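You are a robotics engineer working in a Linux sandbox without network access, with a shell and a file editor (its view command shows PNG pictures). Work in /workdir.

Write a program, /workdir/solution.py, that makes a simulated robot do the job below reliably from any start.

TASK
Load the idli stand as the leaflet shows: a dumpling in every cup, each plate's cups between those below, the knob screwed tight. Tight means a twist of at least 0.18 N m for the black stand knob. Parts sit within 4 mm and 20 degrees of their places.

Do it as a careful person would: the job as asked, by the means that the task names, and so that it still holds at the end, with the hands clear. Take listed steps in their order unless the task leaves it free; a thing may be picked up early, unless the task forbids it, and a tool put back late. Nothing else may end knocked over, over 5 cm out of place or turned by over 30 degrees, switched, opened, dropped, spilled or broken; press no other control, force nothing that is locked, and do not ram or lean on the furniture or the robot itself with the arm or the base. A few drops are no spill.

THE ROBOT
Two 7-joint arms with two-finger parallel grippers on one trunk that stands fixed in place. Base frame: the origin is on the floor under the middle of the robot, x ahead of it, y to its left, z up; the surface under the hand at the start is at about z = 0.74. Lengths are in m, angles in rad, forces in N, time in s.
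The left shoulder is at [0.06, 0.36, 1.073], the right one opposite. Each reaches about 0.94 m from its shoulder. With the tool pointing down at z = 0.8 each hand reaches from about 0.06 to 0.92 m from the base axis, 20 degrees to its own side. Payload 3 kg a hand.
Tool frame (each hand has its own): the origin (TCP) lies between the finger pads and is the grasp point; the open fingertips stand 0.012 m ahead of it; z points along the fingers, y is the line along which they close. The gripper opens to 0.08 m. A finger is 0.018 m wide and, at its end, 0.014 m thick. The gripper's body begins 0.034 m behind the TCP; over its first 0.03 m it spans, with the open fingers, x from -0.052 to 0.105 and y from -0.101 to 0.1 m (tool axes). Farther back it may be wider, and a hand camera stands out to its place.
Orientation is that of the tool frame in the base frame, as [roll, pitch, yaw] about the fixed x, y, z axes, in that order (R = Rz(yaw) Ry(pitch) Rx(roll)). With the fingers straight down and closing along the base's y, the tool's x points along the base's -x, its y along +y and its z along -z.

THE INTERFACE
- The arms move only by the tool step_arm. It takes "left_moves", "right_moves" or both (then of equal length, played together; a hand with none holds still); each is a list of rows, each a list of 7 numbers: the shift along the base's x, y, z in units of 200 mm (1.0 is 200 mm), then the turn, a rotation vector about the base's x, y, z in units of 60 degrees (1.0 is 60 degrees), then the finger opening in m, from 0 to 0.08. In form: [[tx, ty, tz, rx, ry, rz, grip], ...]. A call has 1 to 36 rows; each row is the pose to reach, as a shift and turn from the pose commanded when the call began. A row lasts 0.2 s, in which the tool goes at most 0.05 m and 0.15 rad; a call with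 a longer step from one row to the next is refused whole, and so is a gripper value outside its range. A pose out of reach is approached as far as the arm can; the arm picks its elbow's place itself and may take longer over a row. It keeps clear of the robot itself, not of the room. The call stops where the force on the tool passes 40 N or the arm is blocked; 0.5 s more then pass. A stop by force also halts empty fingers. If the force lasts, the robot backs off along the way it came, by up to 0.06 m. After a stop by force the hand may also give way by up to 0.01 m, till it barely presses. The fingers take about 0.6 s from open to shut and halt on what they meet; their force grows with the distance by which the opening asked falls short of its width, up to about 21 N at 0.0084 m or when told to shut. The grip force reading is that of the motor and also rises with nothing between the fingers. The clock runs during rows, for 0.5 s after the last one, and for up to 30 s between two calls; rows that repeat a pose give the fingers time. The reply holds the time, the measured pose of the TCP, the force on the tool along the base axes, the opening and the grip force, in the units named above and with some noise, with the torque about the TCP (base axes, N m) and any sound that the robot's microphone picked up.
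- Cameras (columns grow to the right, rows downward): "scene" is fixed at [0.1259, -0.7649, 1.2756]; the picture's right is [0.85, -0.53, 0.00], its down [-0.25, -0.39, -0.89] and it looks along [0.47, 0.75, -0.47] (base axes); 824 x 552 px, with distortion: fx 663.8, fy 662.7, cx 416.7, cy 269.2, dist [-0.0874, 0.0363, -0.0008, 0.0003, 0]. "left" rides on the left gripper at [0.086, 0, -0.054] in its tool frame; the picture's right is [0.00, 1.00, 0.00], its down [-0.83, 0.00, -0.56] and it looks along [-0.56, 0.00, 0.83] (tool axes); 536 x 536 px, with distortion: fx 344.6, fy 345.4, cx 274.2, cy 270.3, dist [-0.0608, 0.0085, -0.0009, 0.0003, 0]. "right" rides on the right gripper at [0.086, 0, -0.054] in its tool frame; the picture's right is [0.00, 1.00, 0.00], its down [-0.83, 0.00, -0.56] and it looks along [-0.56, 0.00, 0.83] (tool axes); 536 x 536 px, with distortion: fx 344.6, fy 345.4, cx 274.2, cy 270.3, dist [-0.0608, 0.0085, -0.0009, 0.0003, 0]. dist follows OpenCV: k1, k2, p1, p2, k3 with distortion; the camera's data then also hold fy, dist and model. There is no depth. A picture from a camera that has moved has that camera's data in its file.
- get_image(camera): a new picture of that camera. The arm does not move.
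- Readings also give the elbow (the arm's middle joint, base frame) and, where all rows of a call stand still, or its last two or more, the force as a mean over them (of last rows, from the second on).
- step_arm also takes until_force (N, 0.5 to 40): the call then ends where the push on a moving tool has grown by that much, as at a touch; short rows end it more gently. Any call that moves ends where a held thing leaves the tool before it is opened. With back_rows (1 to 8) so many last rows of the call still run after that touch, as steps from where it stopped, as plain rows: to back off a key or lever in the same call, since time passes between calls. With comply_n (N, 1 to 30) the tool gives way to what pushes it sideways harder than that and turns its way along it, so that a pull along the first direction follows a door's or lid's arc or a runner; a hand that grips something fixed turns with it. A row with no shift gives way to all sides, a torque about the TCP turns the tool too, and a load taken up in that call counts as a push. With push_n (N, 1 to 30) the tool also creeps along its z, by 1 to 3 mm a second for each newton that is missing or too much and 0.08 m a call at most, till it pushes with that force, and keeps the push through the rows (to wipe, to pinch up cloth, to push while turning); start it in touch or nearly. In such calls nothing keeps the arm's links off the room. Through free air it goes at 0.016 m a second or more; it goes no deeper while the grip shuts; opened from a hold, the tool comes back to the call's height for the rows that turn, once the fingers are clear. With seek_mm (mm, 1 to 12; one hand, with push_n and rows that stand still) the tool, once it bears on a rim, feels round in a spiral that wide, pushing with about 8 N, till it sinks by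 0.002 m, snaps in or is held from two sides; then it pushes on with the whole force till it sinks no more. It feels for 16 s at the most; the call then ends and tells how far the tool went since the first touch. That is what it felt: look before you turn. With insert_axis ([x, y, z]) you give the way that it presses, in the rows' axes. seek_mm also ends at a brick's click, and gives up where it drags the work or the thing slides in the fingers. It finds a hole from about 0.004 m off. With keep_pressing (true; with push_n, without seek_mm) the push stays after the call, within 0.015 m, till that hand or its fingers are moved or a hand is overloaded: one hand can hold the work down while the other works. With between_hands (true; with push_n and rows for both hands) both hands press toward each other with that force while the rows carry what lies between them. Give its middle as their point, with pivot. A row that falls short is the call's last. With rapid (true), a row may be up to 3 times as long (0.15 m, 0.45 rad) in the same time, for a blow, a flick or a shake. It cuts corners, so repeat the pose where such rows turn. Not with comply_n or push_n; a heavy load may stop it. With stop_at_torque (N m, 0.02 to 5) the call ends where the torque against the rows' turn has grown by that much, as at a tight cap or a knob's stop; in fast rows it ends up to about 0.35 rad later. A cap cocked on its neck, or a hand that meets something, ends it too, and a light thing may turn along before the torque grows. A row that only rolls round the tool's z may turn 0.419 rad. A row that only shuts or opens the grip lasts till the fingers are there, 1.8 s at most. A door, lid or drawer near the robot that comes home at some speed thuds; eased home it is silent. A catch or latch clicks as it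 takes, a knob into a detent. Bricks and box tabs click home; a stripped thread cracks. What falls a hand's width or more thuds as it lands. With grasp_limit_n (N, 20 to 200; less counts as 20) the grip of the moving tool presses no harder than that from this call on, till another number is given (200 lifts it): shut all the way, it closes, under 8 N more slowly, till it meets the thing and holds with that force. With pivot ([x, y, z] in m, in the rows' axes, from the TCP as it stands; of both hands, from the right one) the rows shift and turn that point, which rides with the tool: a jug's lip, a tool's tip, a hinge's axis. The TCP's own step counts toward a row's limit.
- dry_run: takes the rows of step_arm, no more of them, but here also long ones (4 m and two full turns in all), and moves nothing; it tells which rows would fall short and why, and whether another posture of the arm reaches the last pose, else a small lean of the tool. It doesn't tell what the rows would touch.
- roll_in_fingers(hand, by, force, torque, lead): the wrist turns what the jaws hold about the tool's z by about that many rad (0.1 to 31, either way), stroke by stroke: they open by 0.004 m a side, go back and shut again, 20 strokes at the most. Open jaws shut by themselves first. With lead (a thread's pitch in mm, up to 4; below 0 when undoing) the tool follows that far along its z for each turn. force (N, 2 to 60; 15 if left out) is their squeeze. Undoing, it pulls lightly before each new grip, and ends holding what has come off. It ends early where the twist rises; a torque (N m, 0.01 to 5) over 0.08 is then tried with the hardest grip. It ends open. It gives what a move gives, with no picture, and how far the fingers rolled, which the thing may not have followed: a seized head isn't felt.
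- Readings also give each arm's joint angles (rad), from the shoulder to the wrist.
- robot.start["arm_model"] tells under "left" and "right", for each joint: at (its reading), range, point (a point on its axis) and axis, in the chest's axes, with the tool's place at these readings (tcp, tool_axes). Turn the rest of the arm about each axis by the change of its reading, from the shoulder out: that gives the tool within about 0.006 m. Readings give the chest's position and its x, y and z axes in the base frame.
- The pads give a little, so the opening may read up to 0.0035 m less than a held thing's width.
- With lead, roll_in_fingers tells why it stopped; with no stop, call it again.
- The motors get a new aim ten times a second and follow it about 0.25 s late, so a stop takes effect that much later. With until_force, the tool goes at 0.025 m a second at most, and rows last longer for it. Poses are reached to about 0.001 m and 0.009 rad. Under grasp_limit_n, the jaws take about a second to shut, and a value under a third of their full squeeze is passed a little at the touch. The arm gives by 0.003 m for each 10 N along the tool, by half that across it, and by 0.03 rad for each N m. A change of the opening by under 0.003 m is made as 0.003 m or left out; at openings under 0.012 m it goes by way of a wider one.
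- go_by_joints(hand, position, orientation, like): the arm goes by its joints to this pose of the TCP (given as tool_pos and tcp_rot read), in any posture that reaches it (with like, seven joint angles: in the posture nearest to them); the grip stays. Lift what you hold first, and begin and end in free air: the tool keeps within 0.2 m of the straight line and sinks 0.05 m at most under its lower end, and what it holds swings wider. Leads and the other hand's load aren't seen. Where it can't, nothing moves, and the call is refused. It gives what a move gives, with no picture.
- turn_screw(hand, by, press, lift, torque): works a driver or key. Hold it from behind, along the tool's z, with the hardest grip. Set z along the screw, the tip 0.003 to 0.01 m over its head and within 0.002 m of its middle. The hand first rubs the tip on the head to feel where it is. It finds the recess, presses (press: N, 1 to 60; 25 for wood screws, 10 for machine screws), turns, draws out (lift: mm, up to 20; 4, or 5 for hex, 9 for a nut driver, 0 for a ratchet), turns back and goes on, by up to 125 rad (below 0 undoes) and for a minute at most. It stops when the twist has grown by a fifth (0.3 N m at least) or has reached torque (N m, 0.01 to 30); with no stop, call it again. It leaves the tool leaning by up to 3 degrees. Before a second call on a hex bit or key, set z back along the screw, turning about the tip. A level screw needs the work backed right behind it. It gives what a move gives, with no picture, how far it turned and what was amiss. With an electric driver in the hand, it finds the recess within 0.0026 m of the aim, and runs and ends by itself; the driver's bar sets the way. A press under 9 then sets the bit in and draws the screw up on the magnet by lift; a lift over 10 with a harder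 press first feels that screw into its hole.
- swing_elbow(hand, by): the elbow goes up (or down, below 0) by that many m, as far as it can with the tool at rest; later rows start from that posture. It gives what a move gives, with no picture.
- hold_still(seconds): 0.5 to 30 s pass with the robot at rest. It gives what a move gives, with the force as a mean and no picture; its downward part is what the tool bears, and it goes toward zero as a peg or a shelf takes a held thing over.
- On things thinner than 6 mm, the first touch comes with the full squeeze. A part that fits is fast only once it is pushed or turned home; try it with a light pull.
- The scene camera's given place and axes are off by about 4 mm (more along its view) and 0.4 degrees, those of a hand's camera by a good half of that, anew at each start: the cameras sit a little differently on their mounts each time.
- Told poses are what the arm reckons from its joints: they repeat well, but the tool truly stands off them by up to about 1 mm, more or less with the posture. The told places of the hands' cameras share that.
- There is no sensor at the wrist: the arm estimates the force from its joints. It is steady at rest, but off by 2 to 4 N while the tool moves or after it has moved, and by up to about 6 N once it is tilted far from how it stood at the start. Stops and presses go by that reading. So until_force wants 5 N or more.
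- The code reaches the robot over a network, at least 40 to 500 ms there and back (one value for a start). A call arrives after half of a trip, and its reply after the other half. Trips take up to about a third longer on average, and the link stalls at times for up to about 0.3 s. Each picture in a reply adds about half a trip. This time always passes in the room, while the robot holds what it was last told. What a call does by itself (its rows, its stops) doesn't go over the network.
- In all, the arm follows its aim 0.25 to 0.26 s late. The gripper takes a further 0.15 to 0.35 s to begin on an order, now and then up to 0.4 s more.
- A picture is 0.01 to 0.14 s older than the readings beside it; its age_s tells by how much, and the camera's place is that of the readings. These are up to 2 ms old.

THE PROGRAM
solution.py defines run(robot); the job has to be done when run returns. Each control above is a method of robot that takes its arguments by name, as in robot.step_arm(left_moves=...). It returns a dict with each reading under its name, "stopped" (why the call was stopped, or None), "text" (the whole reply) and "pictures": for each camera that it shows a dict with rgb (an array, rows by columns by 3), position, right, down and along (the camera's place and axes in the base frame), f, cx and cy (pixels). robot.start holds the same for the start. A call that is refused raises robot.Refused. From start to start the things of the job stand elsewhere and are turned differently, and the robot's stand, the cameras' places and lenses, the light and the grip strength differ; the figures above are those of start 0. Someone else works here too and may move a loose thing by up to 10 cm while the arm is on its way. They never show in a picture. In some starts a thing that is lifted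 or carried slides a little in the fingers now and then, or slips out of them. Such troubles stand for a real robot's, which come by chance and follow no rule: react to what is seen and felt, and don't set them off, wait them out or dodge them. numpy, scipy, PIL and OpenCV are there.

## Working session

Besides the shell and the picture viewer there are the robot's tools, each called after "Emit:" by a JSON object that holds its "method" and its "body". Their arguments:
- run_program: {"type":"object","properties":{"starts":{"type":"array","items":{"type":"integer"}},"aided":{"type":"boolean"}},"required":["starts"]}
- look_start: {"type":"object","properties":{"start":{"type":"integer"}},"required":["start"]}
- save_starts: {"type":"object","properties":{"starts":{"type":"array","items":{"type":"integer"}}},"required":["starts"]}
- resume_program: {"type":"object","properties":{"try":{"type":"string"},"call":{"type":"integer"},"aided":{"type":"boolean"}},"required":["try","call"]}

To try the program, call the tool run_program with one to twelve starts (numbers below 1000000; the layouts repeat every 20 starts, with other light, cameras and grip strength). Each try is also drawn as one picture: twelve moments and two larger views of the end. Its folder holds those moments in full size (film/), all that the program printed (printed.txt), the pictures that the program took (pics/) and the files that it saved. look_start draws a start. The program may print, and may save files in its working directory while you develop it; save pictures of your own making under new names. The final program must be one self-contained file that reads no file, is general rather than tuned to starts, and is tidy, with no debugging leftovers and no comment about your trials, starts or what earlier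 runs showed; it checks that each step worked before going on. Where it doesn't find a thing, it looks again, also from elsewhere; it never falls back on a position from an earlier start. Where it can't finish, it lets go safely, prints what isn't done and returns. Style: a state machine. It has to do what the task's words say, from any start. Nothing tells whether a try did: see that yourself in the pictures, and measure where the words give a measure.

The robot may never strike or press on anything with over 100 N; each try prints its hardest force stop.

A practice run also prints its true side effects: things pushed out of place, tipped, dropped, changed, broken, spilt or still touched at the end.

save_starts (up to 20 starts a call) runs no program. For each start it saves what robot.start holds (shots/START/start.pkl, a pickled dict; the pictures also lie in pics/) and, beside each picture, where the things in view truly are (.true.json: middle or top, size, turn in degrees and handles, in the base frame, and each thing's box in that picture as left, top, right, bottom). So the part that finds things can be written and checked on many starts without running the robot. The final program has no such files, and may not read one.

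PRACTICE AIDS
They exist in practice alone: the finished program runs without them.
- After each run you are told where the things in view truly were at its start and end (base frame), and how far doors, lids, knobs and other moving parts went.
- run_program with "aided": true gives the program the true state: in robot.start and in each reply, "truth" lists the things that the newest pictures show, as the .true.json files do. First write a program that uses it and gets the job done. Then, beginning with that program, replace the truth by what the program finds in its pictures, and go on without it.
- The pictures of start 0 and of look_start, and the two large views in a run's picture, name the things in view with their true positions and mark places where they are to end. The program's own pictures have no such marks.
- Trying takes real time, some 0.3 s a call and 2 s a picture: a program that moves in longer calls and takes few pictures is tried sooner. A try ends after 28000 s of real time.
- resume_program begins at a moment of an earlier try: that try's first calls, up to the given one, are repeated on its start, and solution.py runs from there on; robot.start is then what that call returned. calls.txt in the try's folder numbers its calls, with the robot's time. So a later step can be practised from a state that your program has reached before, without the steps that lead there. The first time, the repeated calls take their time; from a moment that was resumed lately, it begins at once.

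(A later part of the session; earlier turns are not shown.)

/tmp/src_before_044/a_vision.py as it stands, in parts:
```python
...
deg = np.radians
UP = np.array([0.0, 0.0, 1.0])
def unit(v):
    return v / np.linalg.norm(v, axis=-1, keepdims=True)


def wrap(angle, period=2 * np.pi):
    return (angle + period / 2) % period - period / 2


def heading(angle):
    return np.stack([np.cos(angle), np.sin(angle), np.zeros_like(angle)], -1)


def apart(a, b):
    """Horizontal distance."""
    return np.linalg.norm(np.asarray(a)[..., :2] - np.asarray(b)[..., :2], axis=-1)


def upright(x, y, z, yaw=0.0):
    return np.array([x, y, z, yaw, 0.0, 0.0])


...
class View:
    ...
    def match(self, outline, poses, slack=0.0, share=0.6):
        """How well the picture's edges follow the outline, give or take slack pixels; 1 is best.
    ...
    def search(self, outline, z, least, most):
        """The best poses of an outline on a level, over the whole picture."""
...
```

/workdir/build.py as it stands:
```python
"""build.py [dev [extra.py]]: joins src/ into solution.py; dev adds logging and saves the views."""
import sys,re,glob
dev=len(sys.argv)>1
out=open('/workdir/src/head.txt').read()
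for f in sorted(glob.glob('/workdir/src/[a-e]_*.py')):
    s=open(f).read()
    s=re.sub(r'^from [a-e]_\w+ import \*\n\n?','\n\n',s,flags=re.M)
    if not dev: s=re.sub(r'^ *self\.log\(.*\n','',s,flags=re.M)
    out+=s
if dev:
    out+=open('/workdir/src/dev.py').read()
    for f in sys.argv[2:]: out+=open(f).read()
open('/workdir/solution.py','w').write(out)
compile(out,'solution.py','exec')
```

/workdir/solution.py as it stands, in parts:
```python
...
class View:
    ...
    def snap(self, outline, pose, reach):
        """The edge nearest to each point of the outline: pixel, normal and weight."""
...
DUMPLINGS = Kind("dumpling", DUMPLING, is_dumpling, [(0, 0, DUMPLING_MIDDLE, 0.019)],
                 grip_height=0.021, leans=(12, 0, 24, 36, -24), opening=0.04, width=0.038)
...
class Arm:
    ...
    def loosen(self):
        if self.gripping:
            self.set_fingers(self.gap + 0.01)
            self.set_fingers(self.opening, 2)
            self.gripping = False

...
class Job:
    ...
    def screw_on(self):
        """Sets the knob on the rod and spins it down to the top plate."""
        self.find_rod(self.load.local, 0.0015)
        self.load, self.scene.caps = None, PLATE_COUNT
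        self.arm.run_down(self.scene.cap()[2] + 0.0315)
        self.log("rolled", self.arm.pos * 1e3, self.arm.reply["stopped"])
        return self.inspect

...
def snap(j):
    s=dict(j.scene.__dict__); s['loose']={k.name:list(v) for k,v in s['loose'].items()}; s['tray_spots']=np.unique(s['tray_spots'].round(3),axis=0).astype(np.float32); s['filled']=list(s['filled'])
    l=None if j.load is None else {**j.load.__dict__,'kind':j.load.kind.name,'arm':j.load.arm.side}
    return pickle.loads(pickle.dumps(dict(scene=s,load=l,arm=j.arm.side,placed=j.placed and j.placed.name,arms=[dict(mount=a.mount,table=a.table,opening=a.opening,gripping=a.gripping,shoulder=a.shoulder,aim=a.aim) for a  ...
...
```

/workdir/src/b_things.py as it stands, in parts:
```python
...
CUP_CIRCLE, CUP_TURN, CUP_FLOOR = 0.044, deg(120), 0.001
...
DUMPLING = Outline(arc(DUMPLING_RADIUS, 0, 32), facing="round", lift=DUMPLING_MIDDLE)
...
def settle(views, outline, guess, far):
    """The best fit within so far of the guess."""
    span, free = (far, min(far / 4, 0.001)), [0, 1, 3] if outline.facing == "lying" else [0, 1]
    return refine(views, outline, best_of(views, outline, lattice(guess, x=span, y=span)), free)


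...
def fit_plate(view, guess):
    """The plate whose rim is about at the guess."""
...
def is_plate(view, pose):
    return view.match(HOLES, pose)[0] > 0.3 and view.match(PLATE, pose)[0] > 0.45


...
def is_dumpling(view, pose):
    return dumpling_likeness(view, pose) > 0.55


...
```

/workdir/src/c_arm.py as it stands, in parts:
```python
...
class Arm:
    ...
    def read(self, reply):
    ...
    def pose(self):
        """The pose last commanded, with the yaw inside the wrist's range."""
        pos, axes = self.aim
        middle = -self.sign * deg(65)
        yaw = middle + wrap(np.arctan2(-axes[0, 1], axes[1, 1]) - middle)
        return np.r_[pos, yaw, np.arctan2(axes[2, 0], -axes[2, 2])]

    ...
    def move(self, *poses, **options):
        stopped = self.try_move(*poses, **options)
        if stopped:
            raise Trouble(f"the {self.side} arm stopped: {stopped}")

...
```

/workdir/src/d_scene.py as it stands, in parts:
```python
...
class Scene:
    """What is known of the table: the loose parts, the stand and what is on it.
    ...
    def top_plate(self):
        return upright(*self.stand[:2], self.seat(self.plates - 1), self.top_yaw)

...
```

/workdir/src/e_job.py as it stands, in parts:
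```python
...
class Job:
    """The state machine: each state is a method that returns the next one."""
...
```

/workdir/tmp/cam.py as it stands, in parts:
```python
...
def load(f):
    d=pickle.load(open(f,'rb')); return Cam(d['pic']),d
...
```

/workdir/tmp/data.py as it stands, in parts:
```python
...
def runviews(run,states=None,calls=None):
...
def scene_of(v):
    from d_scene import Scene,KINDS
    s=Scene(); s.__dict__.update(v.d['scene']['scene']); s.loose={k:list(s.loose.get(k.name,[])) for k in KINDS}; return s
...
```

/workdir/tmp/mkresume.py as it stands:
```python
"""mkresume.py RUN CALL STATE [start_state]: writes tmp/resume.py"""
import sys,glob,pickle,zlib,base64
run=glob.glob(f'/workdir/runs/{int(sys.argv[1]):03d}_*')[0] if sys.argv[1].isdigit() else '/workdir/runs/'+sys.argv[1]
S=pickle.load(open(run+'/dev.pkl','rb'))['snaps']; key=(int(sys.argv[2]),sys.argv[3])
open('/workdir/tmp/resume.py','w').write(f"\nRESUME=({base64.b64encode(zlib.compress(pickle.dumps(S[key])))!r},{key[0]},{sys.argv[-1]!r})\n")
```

View /workdir/runs/044_start19/film.png

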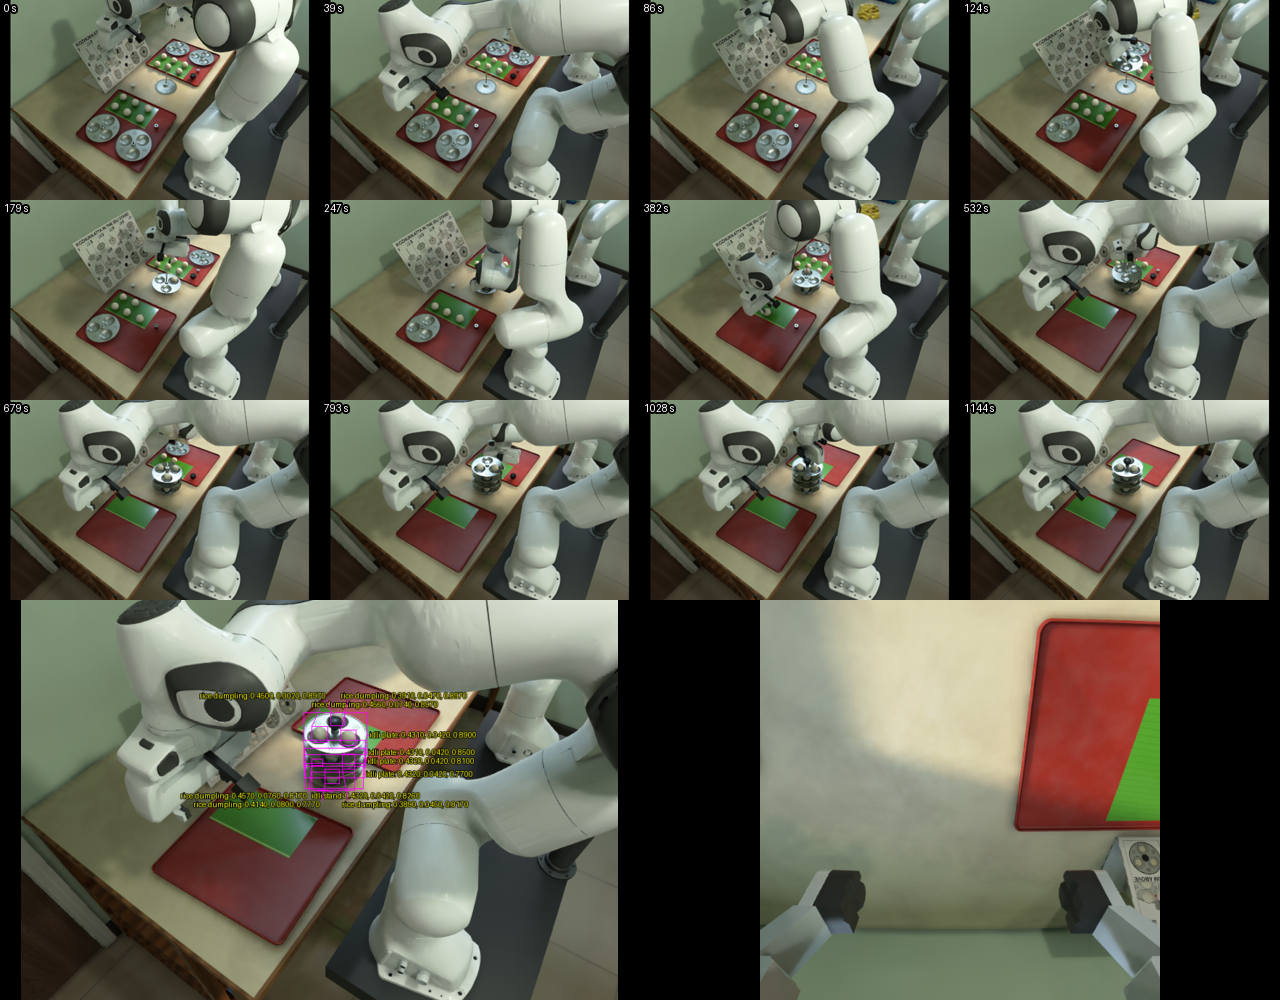

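```bash
cd /workdir; ls runs/044_start19 runs/044_start19/film | head -40; python - <<'E'
import glob,re,numpy as np
al=[]
for d in sorted(glob.glob('/workdir/runs/04[12]_*')):
    o=[]
    for l in open(d+'/log.txt'):
        if ' inspect spacer' in l or (' inspect dumpling' in l and l.strip().endswith('1110')):
            o.append([float(x) for x in re.search(r'off \[(.*?)\]',l).group(1).split()])
    o=np.array(o); al+=list(o.ravel()); print(d[-11:],' | '.join(' '.join(f'{x:.1f}' for x in r) for r in o))
print(np.percentile(al,[50,75,90,95,99,100]))
E
```

```text
runs/044_start19:
calls.txt
dev.pkl
film
film.png
log.txt
pics
printed.txt
solution.py

runs/044_start19/film:
00_0s.png
01_39s.png
02_86s.png
03_124s.png
04_179s.png
05_247s.png
06_382s.png
07_532s.png
08_679s.png
09_793s.png
10_1028s.png
11_1144s.png
041_start10 1.2 0.9 0.7 | 1.4 0.9 0.7 | 0.6 1.2 0.6 | 0.6 1.2 0.6 | 2.5 3.2 1.6 | 3.0 2.9 2.1 | 3.5 2.3 2.1
041_start12 1.5 1.6 1.0 | 2.1 2.0 1.6 | 2.8 2.9 2.3 | 2.7 2.9 2.3 | 0.7 4.5 0.6 | 0.6 3.3 0.8 | 1.5 0.6 0.8
041_start13 2.8 1.0 2.0 | 2.5 1.0 2.3 | 1.2 0.2 1.7 | 1.0 0.3 2.1 | 1.7 0.6 0.3 | 1.1 0.3 0.2 | 3.4 3.0 2.1
041_start14 0.8 2.8 1.3 | 0.9 2.2 1.4 | 0.8 1.0 2.4 | 1.2 1.2 2.0 | 1.9 1.3 0.3 | 2.5 1.2 0.9 | 0.7 2.3 1.4
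041_start15 0.3 0.9 1.4 | 1.3 0.4 1.9 | 0.9 1.2 0.6 | 1.0 0.9 0.4 | 3.2 1.4 2.2 | 2.8 1.9 1.6 | 2.3 1.1 0.8
041_start16 3.1 0.5 2.0 | 3.5 0.9 0.5 | 1.2 0.8 1.5 | 1.2 0.7 1.5 | 3.8 3.7 0.8 | 4.7 3.8 1.6 | 2.1 0.8 0.6
042_start17 3.5 3.4 3.8 | 3.6 2.5 2.0 | 1.2 2.5 0.7 | 0.8 1.7 0.9 | 1.9 1.9 0.6 | 1.6 1.7 2.0 | 1.4 0.8 1.5
042_start18 1.5 0.5 1.0 | 1.5 0.5 0.8 | 1.0 1.3 1.1 | 0.9 1.4 1.1 | 1.4 2.9 0.7 | 1.4 1.6 0.9 | 1.0 1.1 1.1
042_start19 1.6 2.9 1.9 | 1.8 1.5 1.2 | 1.1 1.5 2.1 | 1.2 1.4 1.3 | 1.9 2.6 1.1 | 2.1 2.3 1.5
042_start20 0.3 1.7 3.0 | 0.6 1.8 3.5 | 0.7 1.0 0.9 | 0.5 0.9 0.8 | 1.0 2.0 1.2 | 0.9 1.8 1.1 | 1.2 1.0 0.3
042_start21 1.8 2.0 3.6 | 2.0 2.0 3.7 | 1.5 0.4 2.0 | 1.0 0.9 1.5 | 1.4 2.1 2.1 | 1.5 2.1 1.9 | 4.0 1.6 1.3
042_start22 0.4 0.7 0.5 | 0.7 0.5 3.0 | 1.0 0.8 0.6 | 0.3 0.3 1.0 | 1.4 1.8 0.8 | 2.7 1.4 0.7 | 0.9 1.8 1.1
042_start23 0.5 2.4 0.4 | 1.2 2.8 1.2 | 0.9 0.5 1.1 | 0.9 0.6 1.1 | 1.6 0.4 2.1 | 1.2 0.4 2.0 | 0.6 1.3 0.7
042_start24 1.0 0.4 1.0 | 1.0 0.3 0.8 | 1.0 1.5 2.0 | 0.8 1.4 1.9 | 2.5 2.1 0.1 | 1.8 1.3 0.9 | 2.2 2.2 0.9
042_start25 2.1 2.5 0.7 | 1.0 1.6 1.2 | 1.1 0.8 0.6 | 1.2 0.7 1.0 | 1.6 0.8 0.7 | 2.2 0.6 1.4 | 1.9 1.7 1.1
042_start26 0.4 1.0 0.9 | 0.5 0.9 0.5 | 1.2 0.3 1.1 | 2.3 1.0 1.2 | 1.8 0.1 2.6 | 1.4 0.8 2.6 | 0.2 1.5 0.6
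[1.25  2.    2.742 3.23  3.82  4.7  ]
```

```bash
cd /workdir; cat tmp/data.py; cat src/a_vision.py; python -c "
import json,glob
print(open(glob.glob('/workdir/shots/0/pics/*left*.true.json')[0]).read()[:700])"
```

```text
import sys,pickle,json,glob,numpy as np,cv2
sys.path.insert(0,'/workdir/src')
from scipy.spatial.transform import Rotation
def run11(s):
    return pickle.load(open(f'/workdir/runs/011_start{s}/data.pkl','rb'))
def shots(s):
    st=pickle.load(open(f'/workdir/shots/{s}/start.pkl','rb')); T={}
    for f in glob.glob(f'/workdir/shots/{s}/**/*.true.json',recursive=True):
        J=json.load(open(f)); J=J if isinstance(J,list) else J.get('things',J)
        for t in J: T[(t['name'],tuple(t['centre']))]=t
    return [dict(tag='start',side=h,pic=st['pictures'][h],pos=np.array(st[h+'_tool_pos']),rot=Rotation.from_euler('xyz',st[h+'_tcp_rot']).as_matrix(),truth=list(T.values())) for h in('left','right')]
def old(f,side=None):
    d=pickle.load(open(f'/workdir/runs/{f}.pkl','rb')); L=d['last']
    side=side or min(('left','right'),key=lambda h:np.linalg.norm(np.array(L[h+'_tool_pos'])-d['pic']['position']))
    return dict(tag=f,side=side,pic=d['pic'],pos=np.array(L[side+'_tool_pos']),rot=Rotation.from_euler('xyz',L[side+'_tcp_rot']).as_matrix(),gap=L[side+'_finger_gap'],truth=d.get('truth'))
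def tile(ims,cols,out):
    H=max(i.shape[0] for i in ims); W=max(i.shape[1] for i in ims); rows=(len(ims)+cols-1)//cols
    T=np.zeros((rows*H,cols*W,3),np.uint8)
    for k,i in enumerate(ims): T[k//cols*H:k//cols*H+i.shape[0],k%cols*W:k%cols*W+i.shape[1]]=i
    cv2.imwrite(out,T[...,::-1])
def views11(s,tags=None):
    from a_vision import View
    M=pickle.load(open('/workdir/tmp/mounts.pkl','rb')); out=[]
    for d in run11(s):
        if tags and d['tag'] not in tags: continue
        v=View(d['pic'],d['pos'],d['rot'],0.08,M[s,d['side']][0]); v.d=d; v.table=M[s,d['side']][1]; out.append(v)
    return out
def truth11(s):
    T={}
    for d in run11(s)[5:]:
        for t in d['truth']: T[t['name'],tuple(t['centre'])]=t
    return list(T.values())
def runviews(run,states=None,calls=None):
    from a_vision import View
    run=glob.glob(f'/workdir/runs/{run}')[0] if '_' in str(run) else glob.glob(f'/workdir/runs/{int(run):03d}_*')[0]
    D=pickle.load(open(run+'/dev.pkl','rb')); fs=sorted(f for f in glob.glob(run+'/pics/*_left.png')+glob.glob(run+'/pics/*_right.png') if not f.split('/')[-1].startswith('000'))
    fs.sort(key=lambda f:int(f.split('/')[-1].split('_')[0])); fs=fs[len(fs)-len(D['views']):]
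    for d,f in zip(D['views'],fs):
        if (states and d['state'] not in states) or (calls and d['call'] not in calls): continue
        pic=dict(d['pic'],rgb=cv2.imread(f)[...,::-1].copy())
        v=View(pic,d['pos'],d['rot'],d['gap'],d['mount']); v.d=d; v.table=d['table']; v.run=run; v.file=f; yield v
def scene_of(v):
    from d_scene import Scene,KINDS
    s=Scene(); s.__dict__.update(v.d['scene']['scene']); s.loose={k:list(s.loose.get(k.name,[])) for k in KINDS}; return s
def draw(im,v,O,p,c=(255,0,0)):
    for u in v.trace(O,p)[0][0]: cv2.circle(im,(int(round(u[0])),int(round(u[1]))),0,c,-1)
import cv2
import numpy as np
from scipy.optimize import least_squares
from scipy.spatial.transform import Rotation

deg = np.radians
UP = np.array([0.0, 0.0, 1.0])


def unit(v):
    return v / np.linalg.norm(v, axis=-1, keepdims=True)


def wrap(angle, period=2 * np.pi):
    return (angle + period / 2) % period - period / 2


def heading(angle):
    return np.stack([np.cos(angle), np.sin(angle), np.zeros_like(angle)], -1)


def apart(a, b):
    """Horizontal distance."""
    return np.linalg.norm(np.asarray(a)[..., :2] - np.asarray(b)[..., :2], axis=-1)


def upright(x, y, z, yaw=0.0):
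    return np.array([x, y, z, yaw, 0.0, 0.0])


def arc(radius, z, count, middle=(0.0, 0.0, 0.0), span=(0.0, 360.0)):
    """Points on a level circle, each with its tangent."""
    angle = deg(span[0] + (span[1] - span[0]) * (np.arange(count) + 0.5) / count)
    return np.hstack([middle + radius * heading(angle) + z * UP, heading(angle + np.pi / 2)])


def flanks(radius, low, high, count):
    """The two sides of an upright cylinder that is seen from the x axis."""
    return np.array([[0, y, z, 0, 0, 1] for y in (-radius, radius) for z in np.linspace(low, high, count)])


def laid_down(*parts):
    """The edges of an upright thing that is seen from the x axis, turned so that its top points along x."""
    return np.vstack(parts)[:, [2, 1, 0, 5, 4, 3]]


class Outline:
    """Edges of a thing about its origin.

    A pose is (x, y, z, yaw, tilt about x, tilt about y). An "upright" outline
    turns its x axis to the camera, a "round" one its z axis, and a "lying" one
    rolls its z axis to it; they turn about a point that lies higher than the
    origin by lift. A search tries each of the yaws.
    """

    def __init__(self, *parts, facing=None, lift=0.0, yaws=(0.0,)):
        self.points, self.tangents = np.hsplit(np.vstack(parts), 2)
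        self.facing, self.lift, self.yaws = facing, lift, yaws

    def placed(self, poses, eye):
        poses = np.atleast_2d(poses)
        origins = poses[:, :3] + self.lift * UP
        sight = unit(eye - origins)
        if self.facing == "lying":
            along = heading(poses[:, 3])
            side = unit(np.cross(sight, along))
            axes = np.stack([along, side, np.cross(along, side)], 1)
        elif self.facing:
            side = unit(np.cross(UP, sight) + 1e-9)
            top = sight if self.facing == "round" else np.broadcast_to(UP, sight.shape)
            axes = np.stack([np.cross(side, top), side, top], 1)
        else:
            axes = Rotation.from_euler("zxy", poses[:, 3:]).as_matrix().transpose(0, 2, 1)
        return origins[:, None] + self.points @ axes, self.tangents @ axes


def finger_blocks(gap):
    """Corners of the fingers' tips and roots in the tool frame."""
    tip = (0.010, ((-0.001, 0.014), (0.016, 0.014), (-0.001, -0.011), (0.018, -0.011)))
    root = (0.012, ((0.002, -0.004), (0.017, 0.0), (0.016, -0.036), (0.036, -0.032)))
    return [np.array([(x, sign * (gap / 2 + y), z) for x in (-half, half) for y, z in section])
            for sign in (-1, 1) for half, section in (tip, root)]


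class View:
    """A hand camera's picture with the camera's place."""

    def __init__(self, picture, tool, tool_axes, gap, mount):
        self.picture = picture
        self.rgb = cv2.GaussianBlur(picture["rgb"].astype(np.float32), (0, 0), 0.7)
        self.lens = np.array([[picture["f"], 0, picture["cx"]], [0, picture["fy"], picture["cy"]], [0, 0, 1]])
        self.dist = np.array(picture["dist"], float)
        self.brightness = np.median(self.rgb[::4, ::4])
        self.remount(mount)
        light = cv2.GaussianBlur(self.rgb, (0, 0), 8).mean(2, keepdims=True) + 25
        dx, dy = (cv2.Scharr(self.rgb, cv2.CV_32F, *order) / 32 / light for order in ((1, 0), (0, 1)))
        self.edges = np.dstack([(dx * dx).mean(2), (dx * dy).mean(2), (dy * dy).mean(2), np.ones_like(light)])
        self.grain = 3 * np.median(self.edges[..., 0] + self.edges[..., 2]) + 1e-5
        for block in finger_blocks(gap):
            self.hide(tool + block @ tool_axes.T)

    def remount(self, mount):
        """Corrects the camera's told place by a shift and a turn in its own axes."""
        told = Rotation.from_matrix([self.picture[key] for key in ("right", "down", "along")]).as_matrix()
        self.eye = np.array(self.picture["position"]) + mount[:3] @ told
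        self.axes = Rotation.from_rotvec(mount[3:]).as_matrix() @ told

    def hide(self, points):
        """Leaves out what lies behind the hull of these points."""
        cv2.fillConvexPoly(self.edges, cv2.convexHull(self.project(points).astype(np.int32)), (0, 0, 0, 0))

    def project(self, points):
        x, y, z = np.moveaxis((points - self.eye) @ self.axes.T, -1, 0)
        z = np.maximum(z, 1e-3)
        x, y = np.clip(x / z, -2, 2), np.clip(y / z, -2, 2)
        k1, k2, p1, p2, k3 = self.dist
        r2 = x * x + y * y
        scale = 1 + r2 * (k1 + r2 * (k2 + r2 * k3))
        u = x * scale + 2 * p1 * x * y + p2 * (r2 + 2 * x * x)
        v = y * scale + 2 * p2 * x * y + p1 * (r2 + 2 * y * y)
        return np.stack([u * self.lens[0, 0] + self.lens[0, 2], v * self.lens[1, 1] + self.lens[1, 2]], -1)

    def pixels_per_mm(self, pose):
        return self.lens[0, 0] / np.linalg.norm(self.eye - pose[:3]) / 1000

    def on_level(self, pixels, z):
        flat = cv2.undistortPoints(pixels.reshape(-1, 1, 2).astype(float), self.lens, self.dist)[:, 0]
        rays = np.c_[flat, np.ones(len(flat))] @ self.axes
        return self.eye + rays * ((z - self.eye[2]) / np.minimum(rays[:, 2:], -0.05))

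    @staticmethod
    def sample(image, pixels):
        pixels = pixels.astype(np.float32)
        rows = pixels.reshape(len(pixels), -1, 2)
        parts = [cv2.remap(image, rows[k:k + 30000], None, cv2.INTER_LINEAR) for k in range(0, len(rows), 30000)]
        return np.concatenate(parts).reshape(pixels.shape[:-1] + image.shape[2:])

    def shows(self, points):
        return self.sample(self.edges, self.project(points))[..., 3] > 0.99

    def colours(self, points):
        """The colours at those of the points that are in plain sight."""
        return self.sample(self.rgb, self.project(points))[self.shows(points)]

    def trace(self, outline, poses):
        """Where the outline falls in the picture, and its normals there."""
        points, tangents = outline.placed(poses, self.eye)
        pixels = self.project(points)
        along = unit(self.project(points + 1e-4 * tangents) - pixels + 1e-9)
        return pixels, along[..., ::-1] * (-1, 1)

    def edge_across(self, pixels, normals):
        """The squared contrast across the normals, that in all ways, and visibility."""
        xx, xy, yy, seen = np.moveaxis(self.sample(self.edges, pixels), -1, 0)
        nx, ny = np.moveaxis(normals, -1, 0)
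        return xx * nx * nx + 2 * xy * nx * ny + yy * ny * ny, xx + yy, seen

    def match(self, outline, poses, slack=0.0, share=0.6):
        """How well the picture's edges follow the outline, give or take slack pixels; 1 is best.

        The score falls where less than this share of the outline is in sight.
        """
        poses, scores = np.atleast_2d(poses), []
        for chunk in np.array_split(poses, 1 + len(poses) * len(outline.points) // 200000):
            pixels, normals = self.trace(outline, chunk)
            agreement = -1.0
            for shift in {-slack, 0.0, slack}:
                across, total, seen = self.edge_across(pixels + shift * normals, normals)
                agreement = np.maximum(agreement, (2 * across - total) / (total + self.grain))
            scores.append(np.sum(agreement * seen, 1) / np.maximum(seen.sum(1), share * seen.shape[1]))
        return np.concatenate(scores)

    def search(self, outline, z, least, most):
        """The best poses of an outline on a level, over the whole picture."""
        grid = np.stack(np.meshgrid(*(np.arange(0, n, 2) for n in self.rgb.shape[1::-1])), -1)
        poses = np.tile(upright(0, 0, z), (grid.size // 2, 1))
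        poses[:, :2] = self.on_level(grid, z + outline.lift + outline.points[:, 2].mean())[:, :2]
        scores = np.array([self.match(outline, poses + upright(0, 0, 0, yaw)) for yaw in outline.yaws])
        poses[:, 3] = np.take(outline.yaws, scores.argmax(0))
        scores = scores.max(0).astype(np.float32).reshape(grid.shape[:2])
        peaks = np.flatnonzero((scores >= cv2.dilate(scores, np.ones((7, 7)))) & (scores > least))
        return poses[peaks[np.argsort(-scores.flat[peaks])][:most]]

    def snap(self, outline, pose, reach):
        """The edge nearest to each point of the outline: pixel, normal and weight."""
        pixels, normals = (a[0] for a in self.trace(outline, pose))
        steps = np.linspace(-reach, reach, 25)
        across, total, seen = self.edge_across(pixels[:, None] + steps[:, None] * normals[:, None], normals[:, None])
        height = np.sqrt(np.maximum(across, 0)) * (1 - 0.3 * (steps / reach) ** 2)
        best, rows = height.argmax(1), np.arange(len(pixels))
        near = np.maximum(height - 0.7 * height.max(1, keepdims=True), 0) * (abs(steps - steps[best, None]) < 1.3)
        offset = (near * steps).sum(1) / (near.sum(1) + 1e-9)
        weight = np.maximum(2 * across - total, 0)[rows, best] / (total[rows, best] + 2 * self.grain)
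        weight *= (best > 0) & (best < len(steps) - 1) & (seen.min(1) > 0.99)
        return pixels + offset[:, None] * normals, normals, weight

    def misfit(self, outline, pose, snapped):
        pixels, normals, weight = snapped
        return ((self.project(outline.placed(pose, self.eye)[0][0]) - pixels) * normals).sum(1) * weight


def lattice(pose, **spans):
    """Poses round a pose; a span is (how far, step)."""
    names = ("x", "y", "z", "yaw", "tilt_x", "tilt_y")
    steps = [np.arange(-spans[n][0], spans[n][0] + 1e-9, spans[n][1]) if n in spans else [0.0] for n in names]
    return pose + np.stack(np.meshgrid(*steps), -1).reshape(-1, 6)


def best_of(views, outline, poses):
    return poses[np.argmax(sum(view.match(outline, poses) for view in views))]


def refine(views, outline, pose, free):
    """Draws the outline onto the edges of the pictures by the free parts of its pose."""
    pose = np.array(pose, float)
    for reach in (3.0, 2.0, 1.5):
        snapped, start = [view.snap(outline, pose, reach) for view in views], pose.copy()

        def misfit(change):
            pose[free] = start[free] + change * 1e-3
            return np.concatenate([v.misfit(outline, pose, s) for v, s in zip(views, snapped)] + [0.02 * change])

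        misfit(least_squares(misfit, np.zeros(len(free)), loss="soft_l1", f_scale=0.3).x)
    return pose
{"time_s": 0.0, "things": [{"name": "idli stand", "centre": [0.54, 0.061, 0.826], "size": [0.12, 0.12, 0.172], "yaw": -84.0, "tilt": 0, "foot_top_z": [0.74, 0.912], "box": [-10, 45, 175, 200]}, {"name": "idli plate", "centre": [0.47, 0.426, 0.756], "size": [0.156, 0.156, 0.024], "yaw": -90.0, "tilt": 0, "foot_top_z": [0.744, 0.768], "box": [467, -11, 557, 147]}, {"name": "rice dumpling", "centre": [0.522, 0.299, 0.761], "size": [0.038, 0.038, 0.034], "yaw": -90.0, "tilt": 0, "foot_top_z": [0.744, 0.778], "box": [369, 81, 422, 137]}, {"name": "rice dumpling", "centre": [0.597, 0.299, 0.761], "size": [0.038, 0.038, 0.034], "yaw": -40.0, "tilt": 0, "foot_top_z": [0.744, 0.778], "box": [358, 179
```

```bash
cd /workdir/tmp; cat > t49.py <<'E'
"""Offsets of placed dumplings in the hand's frame."""
from data import *
from e_job import *
import re,sys
rows=[]
for run in sorted(glob.glob('/workdir/runs/'+sys.argv[1])):
    name=run.split('/')[-1]; L=open(run+'/log.txt').read().splitlines(); S=pickle.load(open(run+'/dev.pkl','rb'))['snaps']
    num=lambda l:[float(x) for x in re.findall(r'-?\d+\.?\d*(?:e-?\d+)?',l)]
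    cups=[num(l) for l in L if re.match(r' *\d+ cup ',l)]; held={num(l)[0]:num(l)[4:6] for l in L if re.match(r' *\d+ held ',l)}
    V=[v for v in runviews(name,states=['inspect'])]; M=[]
    for v in V:
        s=scene_of(v)
        if not s.plates: continue
        p=fit_plate(v,s.top_plate())
        if not is_plate(v,p): continue
        p[3]=s.top_yaw+wrap(p[3]-s.top_yaw,CUP_TURN)
        for i in range(3):
            if s.filled[i]:
                c=upright(*p[:3]+CUP_CIRCLE*heading(p[3]+i*CUP_TURN)+CUP_FLOOR*UP); b=settle([v],DUMPLING,c,0.005)
                if is_dumpling(v,b): M.append((s.plates,i,v.d['call'],(b-c)[:2]*1e3,p[3]+i*CUP_TURN,unit((v.eye-c[:3])[:2]),(p[2]-s.top_plate()[2])*1e3))
    for c in cups:
        k=[k for k in S if k[1]=='release' and k[0]>c[0]]
        if not k: continue
        sn=S[k[0]]; m=[x for x in M if x[0]==sn['scene']['plates'] and x[1]==c[1] and x[2]>c[0]]
        if not m: continue
        rows.append(dict(run=name,call=c[0],tier=sn['scene']['plates'],yaw=deg(c[3]),lean=c[4],pick=np.degrees(sn['load']['grasp'][4]),local=sn['load']['local'],held=np.array(held[c[0]]),m=m,arm=sn['arm']))
pickle.dump(rows,open('offs.pkl','wb'))
E
python t49.py '04[12]_*'; cat > t50.py <<'E'
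from data import *
from e_job import *
R=pickle.load(open('offs.pkl','rb')); X=[]
for r in R:
    h=heading(r['yaw'])[:2]; n=np.array([-h[1],h[0]]); o=np.mean([m[3] for m in r['m']],0); rad=heading(r['m'][0][4])[:2]
    X.append([o@h,o@n,r['held']@h,r['held']@n,o@rad,np.linalg.norm(o),r['lean'],r['pick'],r['tier'],len(r['m']),np.std([m[3] for m in r['m']],0).mean(),r['local'][0]*1e3,r['m'][0][3]@r['m'][0][5]])
X=np.array(X); np.set_printoptions(precision=2,suppress=True,linewidth=200)
print('along,across,held_along,held_across,radial,norm,lean,pick,tier,n,spread,localx,toward cam'); print(len(X)); print(X.mean(0)); print(X.std(0)); print(np.corrcoef(X[:,:5].T))
for a in sorted({tuple(x) for x in X[:,6:8].round()}):
    k=(X[:,6:8].round()==a).all(1); print(a,k.sum(),X[k,:6].mean(0),X[k,:6].std(0))
for i in np.argsort(-X[:,5])[:16]: print(R[i]['run'],R[i]['call'],X[i])
E
python t50.py
```

```text
along,across,held_along,held_across,radial,norm,lean,pick,tier,n,spread,localx,toward cam
191
[-0.15 -0.04  1.2   0.02 -0.1   1.39 13.63 11.43  2.49  3.52  0.22 -4.28  0.34]
[1.27 0.97 1.87 0.75 1.23 0.8  5.11 2.82 1.12 2.1  0.19 1.11 1.3 ]
[[ 1.    0.07 -0.18 -0.06  0.67]
 [ 0.07  1.    0.05  0.32  0.07]
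 [-0.18  0.05  1.    0.08 -0.25]
 [-0.06  0.32  0.08  1.   -0.02]
 [ 0.67  0.07 -0.25 -0.02  1.  ]]
(np.float64(0.0), np.float64(12.0)) 9 [ 0.62 -0.02 -3.25  0.08  1.29  1.97] [1.76 1.2  1.6  0.53 1.38 1.02]
(np.float64(12.0), np.float64(0.0)) 3 [-1.15 -0.23  4.49 -0.55 -0.94  1.22] [0.57 0.37 1.14 0.2  0.42 0.6 ]
(np.float64(12.0), np.float64(12.0)) 137 [ 0.14 -0.    0.72 -0.    0.05  1.27] [1.06 1.   1.02 0.65 1.08 0.72]
(np.float64(22.0), np.float64(0.0)) 7 [-2.15 -0.15  3.77  0.04 -1.77  2.33] [1.13 0.84 1.81 2.28 1.29 1.09]
(np.float64(22.0), np.float64(12.0)) 34 [-1.01 -0.2   3.46  0.1  -0.71  1.58] [1.15 0.85 0.59 0.55 1.13 0.78]
(np.float64(22.0), np.float64(24.0)) 1 [0.12 0.79 1.21 0.23 0.48 0.79] [0. 0. 0. 0. 0. 0.]
041_start16 276.0 [-4.14  1.26  4.87  1.56 -4.21  4.32 22.    0.    3.    4.    0.15 -0.35  4.23]
041_start10 373.0 [ 2.59  2.7  -1.01  0.58  3.47  3.74  0.   12.    4.    4.    0.14 -4.68 -1.45]
041_start16 79.0 [-3.15 -1.99 -0.97 -1.19 -3.71  3.72 12.   12.    1.    4.    0.38 -5.51  4.  ]
042_start21 457.0 [-3.39 -1.34 -5.46 -0.89  3.5   3.65  0.   12.    4.    4.    0.17 -4.1  -0.79]
042_start21 109.0 [ 3.14  1.54  2.13 -0.85  1.67  3.5  12.   12.    1.    3.    0.19 -3.65 -2.81]
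041_start16 294.0 [-3.5   0.08  4.51  2.14 -2.99  3.5  22.    0.    3.    3.    0.1  -0.25  3.41]
041_start12 297.0 [-3.26  0.06  3.2  -0.05 -2.77  3.26 22.   12.    3.    3.    0.98 -4.08  2.7 ]
042_start20 108.0 [ 2.99  1.29  4.25  0.21  1.69  3.26 12.   12.    1.    3.    0.13 -3.81 -2.92]
042_start17 109.0 [ 0.26 -3.21  0.66 -1.26 -1.65  3.22 12.   12.    1.    4.    0.17 -5.07 -0.56]
041_start10 264.0 [-2.27  2.08  4.49  0.1  -0.96  3.08 22.   12.    3.    4.    0.17 -5.52  2.58]
041_start12 223.0 [ 0.79  2.83  0.83  0.42  2.08  2.94 12.   12.    2.    2.    0.03 -5.24 -0.36]
041_start13 407.0 [-2.36 -1.73  2.96 -1.02 -1.1   2.93 22.   12.    4.    6.    0.2  -5.62  2.72]
041_start10 281.0 [-2.7   0.95  1.9   0.06 -2.38  2.87 12.   12.    3.    3.    0.16 -5.67  1.17]
041_start15 306.0 [-2.7  -0.56  2.56 -1.31 -2.67  2.76 22.   12.    3.    4.    0.19 -4.83  3.  ]
042_start19 415.0 [-2.38 -1.29  2.57 -0.27 -2.6   2.71 22.   12.    4.   22.    0.13 -4.26  2.3 ]
041_start12 189.0 [-2.18  1.38 -0.53  0.83 -2.58  2.58 12.   12.    2.    4.    0.11 -4.74  2.3 ]
```

```bash
cd /workdir; python - <<'E'
import pickle
S=pickle.load(open('/workdir/runs/042_start24/dev.pkl','rb'))['snaps']; print([k for k in S if k[0]<100])
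E
cat > tmp/x4.py <<'E'

OFFS=[(7,0),(7,180),(7,90),(5,45),(9,200),(6,300)]
_cup=Scene.cup
def exp(self):
    scene=self.scene; state=self.approach; n=0
    while n<len(OFFS):
        if state==self.fill_cup:
            d,a=OFFS[n]; fd=Arm.feel_down; arm=self.arm
            def shifted(s,pose):
                off=np.r_[d/1e3*heading(pose[3]+deg(a)),0,0]; s.move(s.pose+off); r=fd(s,pose+off); self.log('set',d,a,off[:2]*1e3,r,s.lift,(s.pos-pose[:3])*1e3); return r
            Arm.feel_down=shifted; state=state(); Arm.feel_down=fd
            if state==self.release:
                n+=1; state=state(); state=state(); T=self.arm.robot.get_image(camera=self.arm.side).get('truth',[])
                P=max([t for t in T if 'plate' in t['name'] and apart(t['centre'],scene.stand)<0.02],key=lambda t:t['centre'][2])
                cups=np.array(P['centre'])+0.044*heading(deg(P['yaw']+90+np.array([0,120,240])))
                for t in T:
                    if 'dump' in t['name'] and apart(t['centre'],P['centre'])<0.07 and t['centre'][2]>P['centre'][2]:
                        c=cups[apart(cups,t['centre']).argmin()]; self.log('  true',(t['centre']-c)*1e3,apart(t['centre'],c)*1e3,t['tilt'])
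        else: state=state()
Job.exp=exp
E
python tmp/mkresume.py 042_start24 $(python -c "
import pickle
S=pickle.load(open('/workdir/runs/042_start24/dev.pkl','rb'))['snaps']; print([k for k in S if k[1]=='approach'][1][0])") approach exp; python build.py dev tmp/x4.py tmp/resume.py; tail -c 30 tmp/resume.py
```

```text
[(0, 'start'), (1, 'calibrate'), (13, 'calibrate'), (27, 'survey'), (46, 'inspect'), (48, 'approach'), (52, 'grip'), (57, 'sight'), (59, 'thread'), (64, 'release'), (67, 'inspect'), (69, 'approach'), (72, 'grip'), (84, 'fill_cup'), (88, 'release'), (91, 'inspect'), (93, 'approach'), (96, 'grip')]
6GC3r+8uv/H+WtMFA=',69,'exp')
```

Emit:
{"method": "resume_program", "body": {"try": "042_start24", "call": 69, "aided": true}}

```text
start 24: the program ran to its end; ended at 461 s after 203 calls; force stops 0; side effects: none; picture: runs/045_start24/film.png
truly, at the start (base frame, m): idli stand middle [0.485, 0.162, 0.826], turned -93.0 degrees; idli plate middle [0.37, 0.526, 0.756], turned -90.0 degrees; rice dumpling middle [0.422, 0.399, 0.761], turned -90.0 degrees; rice dumpling middle [0.497, 0.399, 0.761], turned -40.0 degrees; rice dumpling middle [0.572, 0.399, 0.761], turned 10.0 degrees; steel spacer middle [0.332, 0.397, 0.754], turned -90.0 degrees; idli plate middle [0.368, -0.18, 0.756], turned -73.0 degrees; rice dumpling middle [0.417, -0.052, 0.761], turned -68.0 degrees; rice dumpling middle [0.492, -0.05, 0.761], turned -18.0 degrees; rice dumpling middle [0.567, -0.048, 0.761], turned 32.0 degrees; steel spacer middle [0.327, -0.052, 0.754], turned -88.0 degrees; idli plate middle [0.544, 0.526, 0.756], turned -60.0 degrees; rice dumpling middle [0.422, 0.329, 0.761], turned -50.0 degrees; rice dumpling middle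 [0.497, 0.329, 0.761], turned 0.0 degrees; rice dumpling middle [0.572, 0.329, 0.761], turned 50.0 degrees; steel spacer middle [0.383, 0.256, 0.75], turned 165.0 degrees
truly, at the end (base frame, m): idli stand middle [0.486, 0.162, 0.826], turned -93.0 degrees; rice dumpling middle [0.422, 0.399, 0.761], turned -90.0 degrees; rice dumpling middle [0.497, 0.399, 0.761], turned -40.0 degrees; steel spacer middle [0.332, 0.397, 0.754], turned -90.0 degrees; idli plate middle [0.368, -0.18, 0.756], turned -73.0 degrees; rice dumpling middle [0.417, -0.052, 0.761], turned -68.0 degrees; rice dumpling middle [0.492, -0.05, 0.761], turned -18.0 degrees; rice dumpling middle [0.567, -0.048, 0.761], turned 32.0 degrees; steel spacer middle [0.327, -0.052, 0.754], turned -88.0 degrees; idli plate middle [0.485, 0.162, 0.77], turned -90.0 degrees; rice dumpling middle [0.503, 0.195, 0.818], turned 13.0 degrees; rice dumpling middle [0.438, 0.164, 0.817], turned 42.0 degrees; idli plate middle [0.486, 0.162, 0.81], turned 91.0 degrees; rice dumpling middle [0.458, 0.2, 0.777], turned 100.0 degrees; rice dumpling middle [0.534, 0.159, 0.777], turned 129.0 degrees; rice dumpling middle [0.513, 0.125, 0.817], turned -87.0 degrees
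```

```bash
cd /workdir; grep -E " set | true | inspect dump| cup |wedge" runs/045_start24/log.txt | sed 's/collar.*//' | cut -c1-170; ls runs/045_start24/pics | tail -8
```

```text
  84 wedge [-0.8 0 2.4 5.1 0.4 -0.5 -0.3 0.6]
  87 cup 0 0.9127 [-35 12] [-0.691 0.185 0]
  90 set 7 0 [5.73 -4.02] True 0.6 [6.06 -3.5 -0.488]
  95 inspect dumpling dz -0.7346 yaw 0.9251 at [486 160] [0.752] [0.736 0.193 0.285] off [4.24 0 0] 
 111 wedge [0.3 0.8 2.5 4.5 5.9 2.3 1.3 2]
 114 cup 2 0.8312 [-85 12] [-0.869 1.22 0]
 117 set 7 180 [-0.61 6.97] True 0.7 [-0.324 7.32 -0.188]
 122 inspect dumpling dz -0.4333 yaw -0.06335 at [485 161] [0.867] [0.754 0.214 0.731] off [5.87 0 3.84] 
 123   true [2 4.11 7] 4.566 0
 138 wedge [0.8 0.7 4.9 6 4 2.3 1.3 3]
 141 cup 1 1.928 [85 12] [-0.0831 -0.281 0]
 144 set 7 90 [-6.97 0.61] True -0.1 [-6.26 0.923 -0.288]
 149 inspect dumpling dz -0.2112 yaw -0.02528 at [485 161] [0.795] [0.766 0.784 0.886] off [5.62 5.57 3.68] 
 150   true [2 4.11 7] 4.566 0
 206 wedge [0.4 1.9 4 4.5 6 6.4 1.9 1.6]
 209 cup 1 0.8381 [-30 12] [-0.617 0.678 0]
 212 set 5 45 [4.83 1.29] True 2 [4.76 1.3 0.0606]
 217 inspect dumpling dz -0.8511 yaw 179.8 at [487 162] [0.719] [0.228 0.571 0.155] off [0 3.91 0] 
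 218   true [2 4.11 7] 4.566 0
 233 wedge [-1.1 0 2.6 3.7 -0.2 0.6 0.2 0.5]
 236 cup 2 0.807 [30 12] [-1.49 -0.624 0]
 239 set 9 200 [-5.79 -6.89] True 1 [-5.86 -6.38 0.212]
 244 inspect dumpling dz -0.745 yaw 180.9 at [487 162] [0.754] [0.145 0.717 0.744] off [0 3.71 6.92] 
 245   true [-25 32 48] 40.61 9
 245   true [2 4.11 7] 4.566 0
 260 wedge [-0.3 0.1 3.1 4.7 6.2 5.6 0.7 1.4]
 263 cup 0 1.274 [-145 12] [-0.104 -0.174 0]
 266 set 6 300 [-5.44 2.54] True 0 [-5.62 2.99 0.212]
 271 inspect dumpling dz -0.3209 yaw 180.9 at [486 161] [0.797] [0.726 0.709 0.837] off [5.35 4.77 7.27] 
 272   true [40 -5.11 48] 40.32 7
 272   true [2 4.11 7] 4.566 0
 272   true [-25 -36.1 47] 43.92 0
290_left.json
290_left.png
306_left.json
306_left.png
314_left.json
314_left.png
315_left.json
315_left.png
```

```bash
cd /workdir; cat > tmp/x5.py <<'E'

TR=[]
def note(self,tag):
    arm=self.arm; r=arm.robot.get_image(camera=arm.side)
    TR.append(dict(tag=tag,call=CALLS[0],truth=r.get('truth'),pic=r['pictures'][arm.side],pos=arm.pos,axes=arm.axes,gap=arm.gap,mount=arm.mount,snap=snap(self),pose=arm.pose)); pickle.dump(TR,open('tr.pkl','wb'))
_release=Job.release
def release(self):
    if self.load.kind is DUMPLINGS:
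        note(self,'held'); self.arm.loosen(); note(self,'free')
    return _release(self)
Job.release=release
_fill=Job.fill_cup
def fill_cup(self):
    note(self,'lifted'); return _fill(self)
Job.fill_cup=fill_cup
Job.screw_on=lambda self:None
Job.screw_on.__name__='screw_on'
E
python build.py dev tmp/x5.py; grep -n "def run(robot)" solution.py
```

```text
1380:def run(robot):
1437:def run(robot):
```

Emit:
{"method": "run_program", "body": {"starts": [16,21,17], "aided": true}}

```text
start 16: the program ran to its end; ended at 893 s after 567 calls; force stops 0; side effects: idli knob is still touched; picture: runs/046_start16/film.png
truly, at the start (base frame, m): idli stand middle [0.513, 0.015, 0.826], turned -83.0 degrees; idli plate middle [0.395, 0.379, 0.756], turned -89.0 degrees; rice dumpling middle [0.449, 0.253, 0.761], turned -89.0 degrees; rice dumpling middle [0.524, 0.253, 0.761], turned -39.0 degrees; rice dumpling middle [0.599, 0.254, 0.761], turned 11.0 degrees; steel spacer middle [0.359, 0.249, 0.754], turned -89.0 degrees; idli plate middle [0.426, -0.325, 0.756], turned -77.0 degrees; rice dumpling middle [0.482, -0.199, 0.761], turned -72.0 degrees; rice dumpling middle [0.557, -0.201, 0.761], turned -22.0 degrees; rice dumpling middle [0.631, -0.204, 0.761], turned 28.0 degrees; steel spacer middle [0.392, -0.194, 0.754], turned -92.0 degrees; idli plate middle [0.569, 0.381, 0.756], turned -59.0 degrees; rice dumpling middle [0.45, 0.183, 0.761], turned -49.0 degrees; rice dumpling middle [0.525, 0.183, 0.761], turned 1.0 degrees; rice dumpling middle [0.61, 0.182, 0.761], turned 31.0 degrees; steel spacer middle [0.396, 0.15, 0.754], turned 33.0 degrees
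truly, at the end (base frame, m): idli stand middle [0.515, 0.013, 0.826], turned -83.0 degrees; idli plate middle [0.515, 0.013, 0.89], turned -30.0 degrees; rice dumpling middle [0.537, -0.024, 0.897], turned -115.0 degrees; rice dumpling middle [0.472, 0.012, 0.897], turned -111.0 degrees; rice dumpling middle [0.536, 0.051, 0.897], turned -75.0 degrees; idli plate middle [0.515, 0.013, 0.81], turned -31.0 degrees; rice dumpling middle [0.558, 0.013, 0.857], turned -62.0 degrees; rice dumpling middle [0.493, 0.05, 0.857], turned 50.0 degrees; rice dumpling middle [0.492, -0.025, 0.857], turned -135.0 degrees; idli plate middle [0.514, 0.013, 0.77], turned -90.0 degrees; rice dumpling middle [0.471, 0.014, 0.817], turned -105.0 degrees; idli plate middle [0.514, 0.014, 0.85], turned 30.0 degrees; black stand knob middle [0.548, 0.036, 0.953], turned -91.0 degrees; idli stand leaflet middle [0.831, 0.023, 0.873], turned -92.0 degrees; red tray middle [0.483, 0.306, 0.746], turned -89.0 degrees; red tray middle [0.515, -0.253, 0.746], turned -92.0 degrees
approach: the dumpling is not where it was

start 21: the program ran to its end; ended at 866 s after 575 calls; force stops 0; side effects: idli knob is still touched; picture: runs/046_start21/film.png
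truly, at the start (base frame, m): idli stand middle [0.596, 0.13, 0.826], turned -105.0 degrees; idli plate middle [0.478, 0.471, 0.756], turned -90.0 degrees; rice dumpling middle [0.529, 0.344, 0.761], turned -90.0 degrees; rice dumpling middle [0.604, 0.344, 0.761], turned -40.0 degrees; rice dumpling middle [0.679, 0.344, 0.761], turned 10.0 degrees; steel spacer middle [0.439, 0.342, 0.754], turned -90.0 degrees; idli plate middle [0.47, -0.24, 0.756], turned -73.0 degrees; rice dumpling middle [0.518, -0.112, 0.761], turned -68.0 degrees; rice dumpling middle [0.593, -0.11, 0.761], turned -18.0 degrees; rice dumpling middle [0.668, -0.108, 0.761], turned 32.0 degrees; steel spacer middle [0.428, -0.112, 0.754], turned -88.0 degrees; idli plate middle [0.652, 0.471, 0.756], turned -60.0 degrees; rice dumpling middle [0.529, 0.274, 0.761], turned -50.0 degrees; rice dumpling middle [0.604, 0.274, 0.761], turned 0.0 degrees; rice dumpling middle [0.679, 0.274, 0.761], turned 50.0 degrees; steel spacer middle [0.484, 0.068, 0.75], turned -144.0 degrees
truly, at the end (base frame, m): idli stand middle [0.596, 0.131, 0.826], turned -105.0 degrees; idli plate middle [0.596, 0.132, 0.81], turned -142.0 degrees; rice dumpling middle [0.58, 0.091, 0.857], turned -169.0 degrees; rice dumpling middle [0.64, 0.138, 0.857], turned -65.0 degrees; rice dumpling middle [0.569, 0.166, 0.857], turned 115.0 degrees; idli plate middle [0.596, 0.131, 0.89], turned -21.0 degrees; rice dumpling middle [0.612, 0.171, 0.897], turned 110.0 degrees; rice dumpling middle [0.552, 0.123, 0.897], turned -55.0 degrees; rice dumpling middle [0.623, 0.098, 0.897], turned 155.0 degrees; steel spacer middle [0.596, 0.132, 0.872], turned -59.0 degrees; idli plate middle [0.596, 0.132, 0.77], turned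 37.0 degrees; idli plate middle [0.596, 0.131, 0.85], turned 39.0 degrees; rice dumpling middle [0.612, 0.172, 0.817], turned 5.0 degrees; rice dumpling middle [0.553, 0.125, 0.817], turned 121.0 degrees; black stand knob middle [0.57, 0.158, 0.954], turned -17.0 degrees; red tray middle [0.564, 0.397, 0.746], turned -90.0 degrees

start 17: the program ran to its end; ended at 1257 s after 668 calls; force stops 0; side effects: idli knob is still touched; picture: runs/046_start17/film.png
truly, at the start (base frame, m): idli stand middle [0.538, -0.037, 0.826], turned -103.0 degrees; idli plate middle [0.481, 0.33, 0.756], turned -90.0 degrees; rice dumpling middle [0.533, 0.203, 0.761], turned -90.0 degrees; rice dumpling middle [0.608, 0.202, 0.761], turned -40.0 degrees; rice dumpling middle [0.683, 0.202, 0.761], turned 10.0 degrees; steel spacer middle [0.443, 0.201, 0.754], turned -90.0 degrees; idli plate middle [0.472, -0.385, 0.756], turned -73.0 degrees; rice dumpling middle [0.52, -0.257, 0.761], turned -68.0 degrees; rice dumpling middle [0.595, -0.255, 0.761], turned -18.0 degrees; rice dumpling middle [0.67, -0.252, 0.761], turned 32.0 degrees; steel spacer middle [0.43, -0.258, 0.754], turned -88.0 degrees; idli plate middle [0.655, 0.329, 0.756], turned -60.0 degrees; rice dumpling middle [0.532, 0.133, 0.761], turned -50.0 degrees; rice dumpling middle [0.607, 0.132, 0.761], turned 0.0 degrees; rice dumpling middle [0.682, 0.132, 0.761], turned 50.0 degrees; steel spacer middle [0.638, -0.028, 0.75], turned 179.0 degrees
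truly, at the end (base frame, m): idli stand middle [0.538, -0.043, 0.826], turned -102.0 degrees; idli plate middle [0.538, -0.043, 0.77], turned -91.0 degrees; rice dumpling middle [0.559, -0.081, 0.897], turned -115.0 degrees; rice dumpling middle [0.494, -0.043, 0.897], turned -63.0 degrees; rice dumpling middle [0.559, -0.007, 0.897], turned -67.0 degrees; idli plate middle [0.538, -0.043, 0.81], turned -31.0 degrees; rice dumpling middle [0.582, -0.044, 0.857], turned -45.0 degrees; rice dumpling middle [0.518, -0.006, 0.857], turned 63.0 degrees; rice dumpling middle [0.515, -0.082, 0.857], turned -74.0 degrees; idli plate middle [0.538, -0.042, 0.89], turned -151.0 degrees; idli plate middle [0.538, -0.043, 0.85], turned 29.0 degrees; black stand knob middle [0.572, -0.023, 0.954], turned -88.0 degrees; idli stand leaflet middle [0.874, -0.046, 0.873], turned -89.0 degrees; red tray middle [0.568, 0.255, 0.746], turned -90.0 degrees; red tray middle [0.557, -0.309, 0.746], turned -88.0 degrees
approach: the spacer is not where it was
grip: the fingers met something on the way down to the spacer
grip: the fingers did not close on the spacer
recover: the right arm stopped: the pose was not reached
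approach: the dumpling is not where it was
approach: the spacer is not where it was
```

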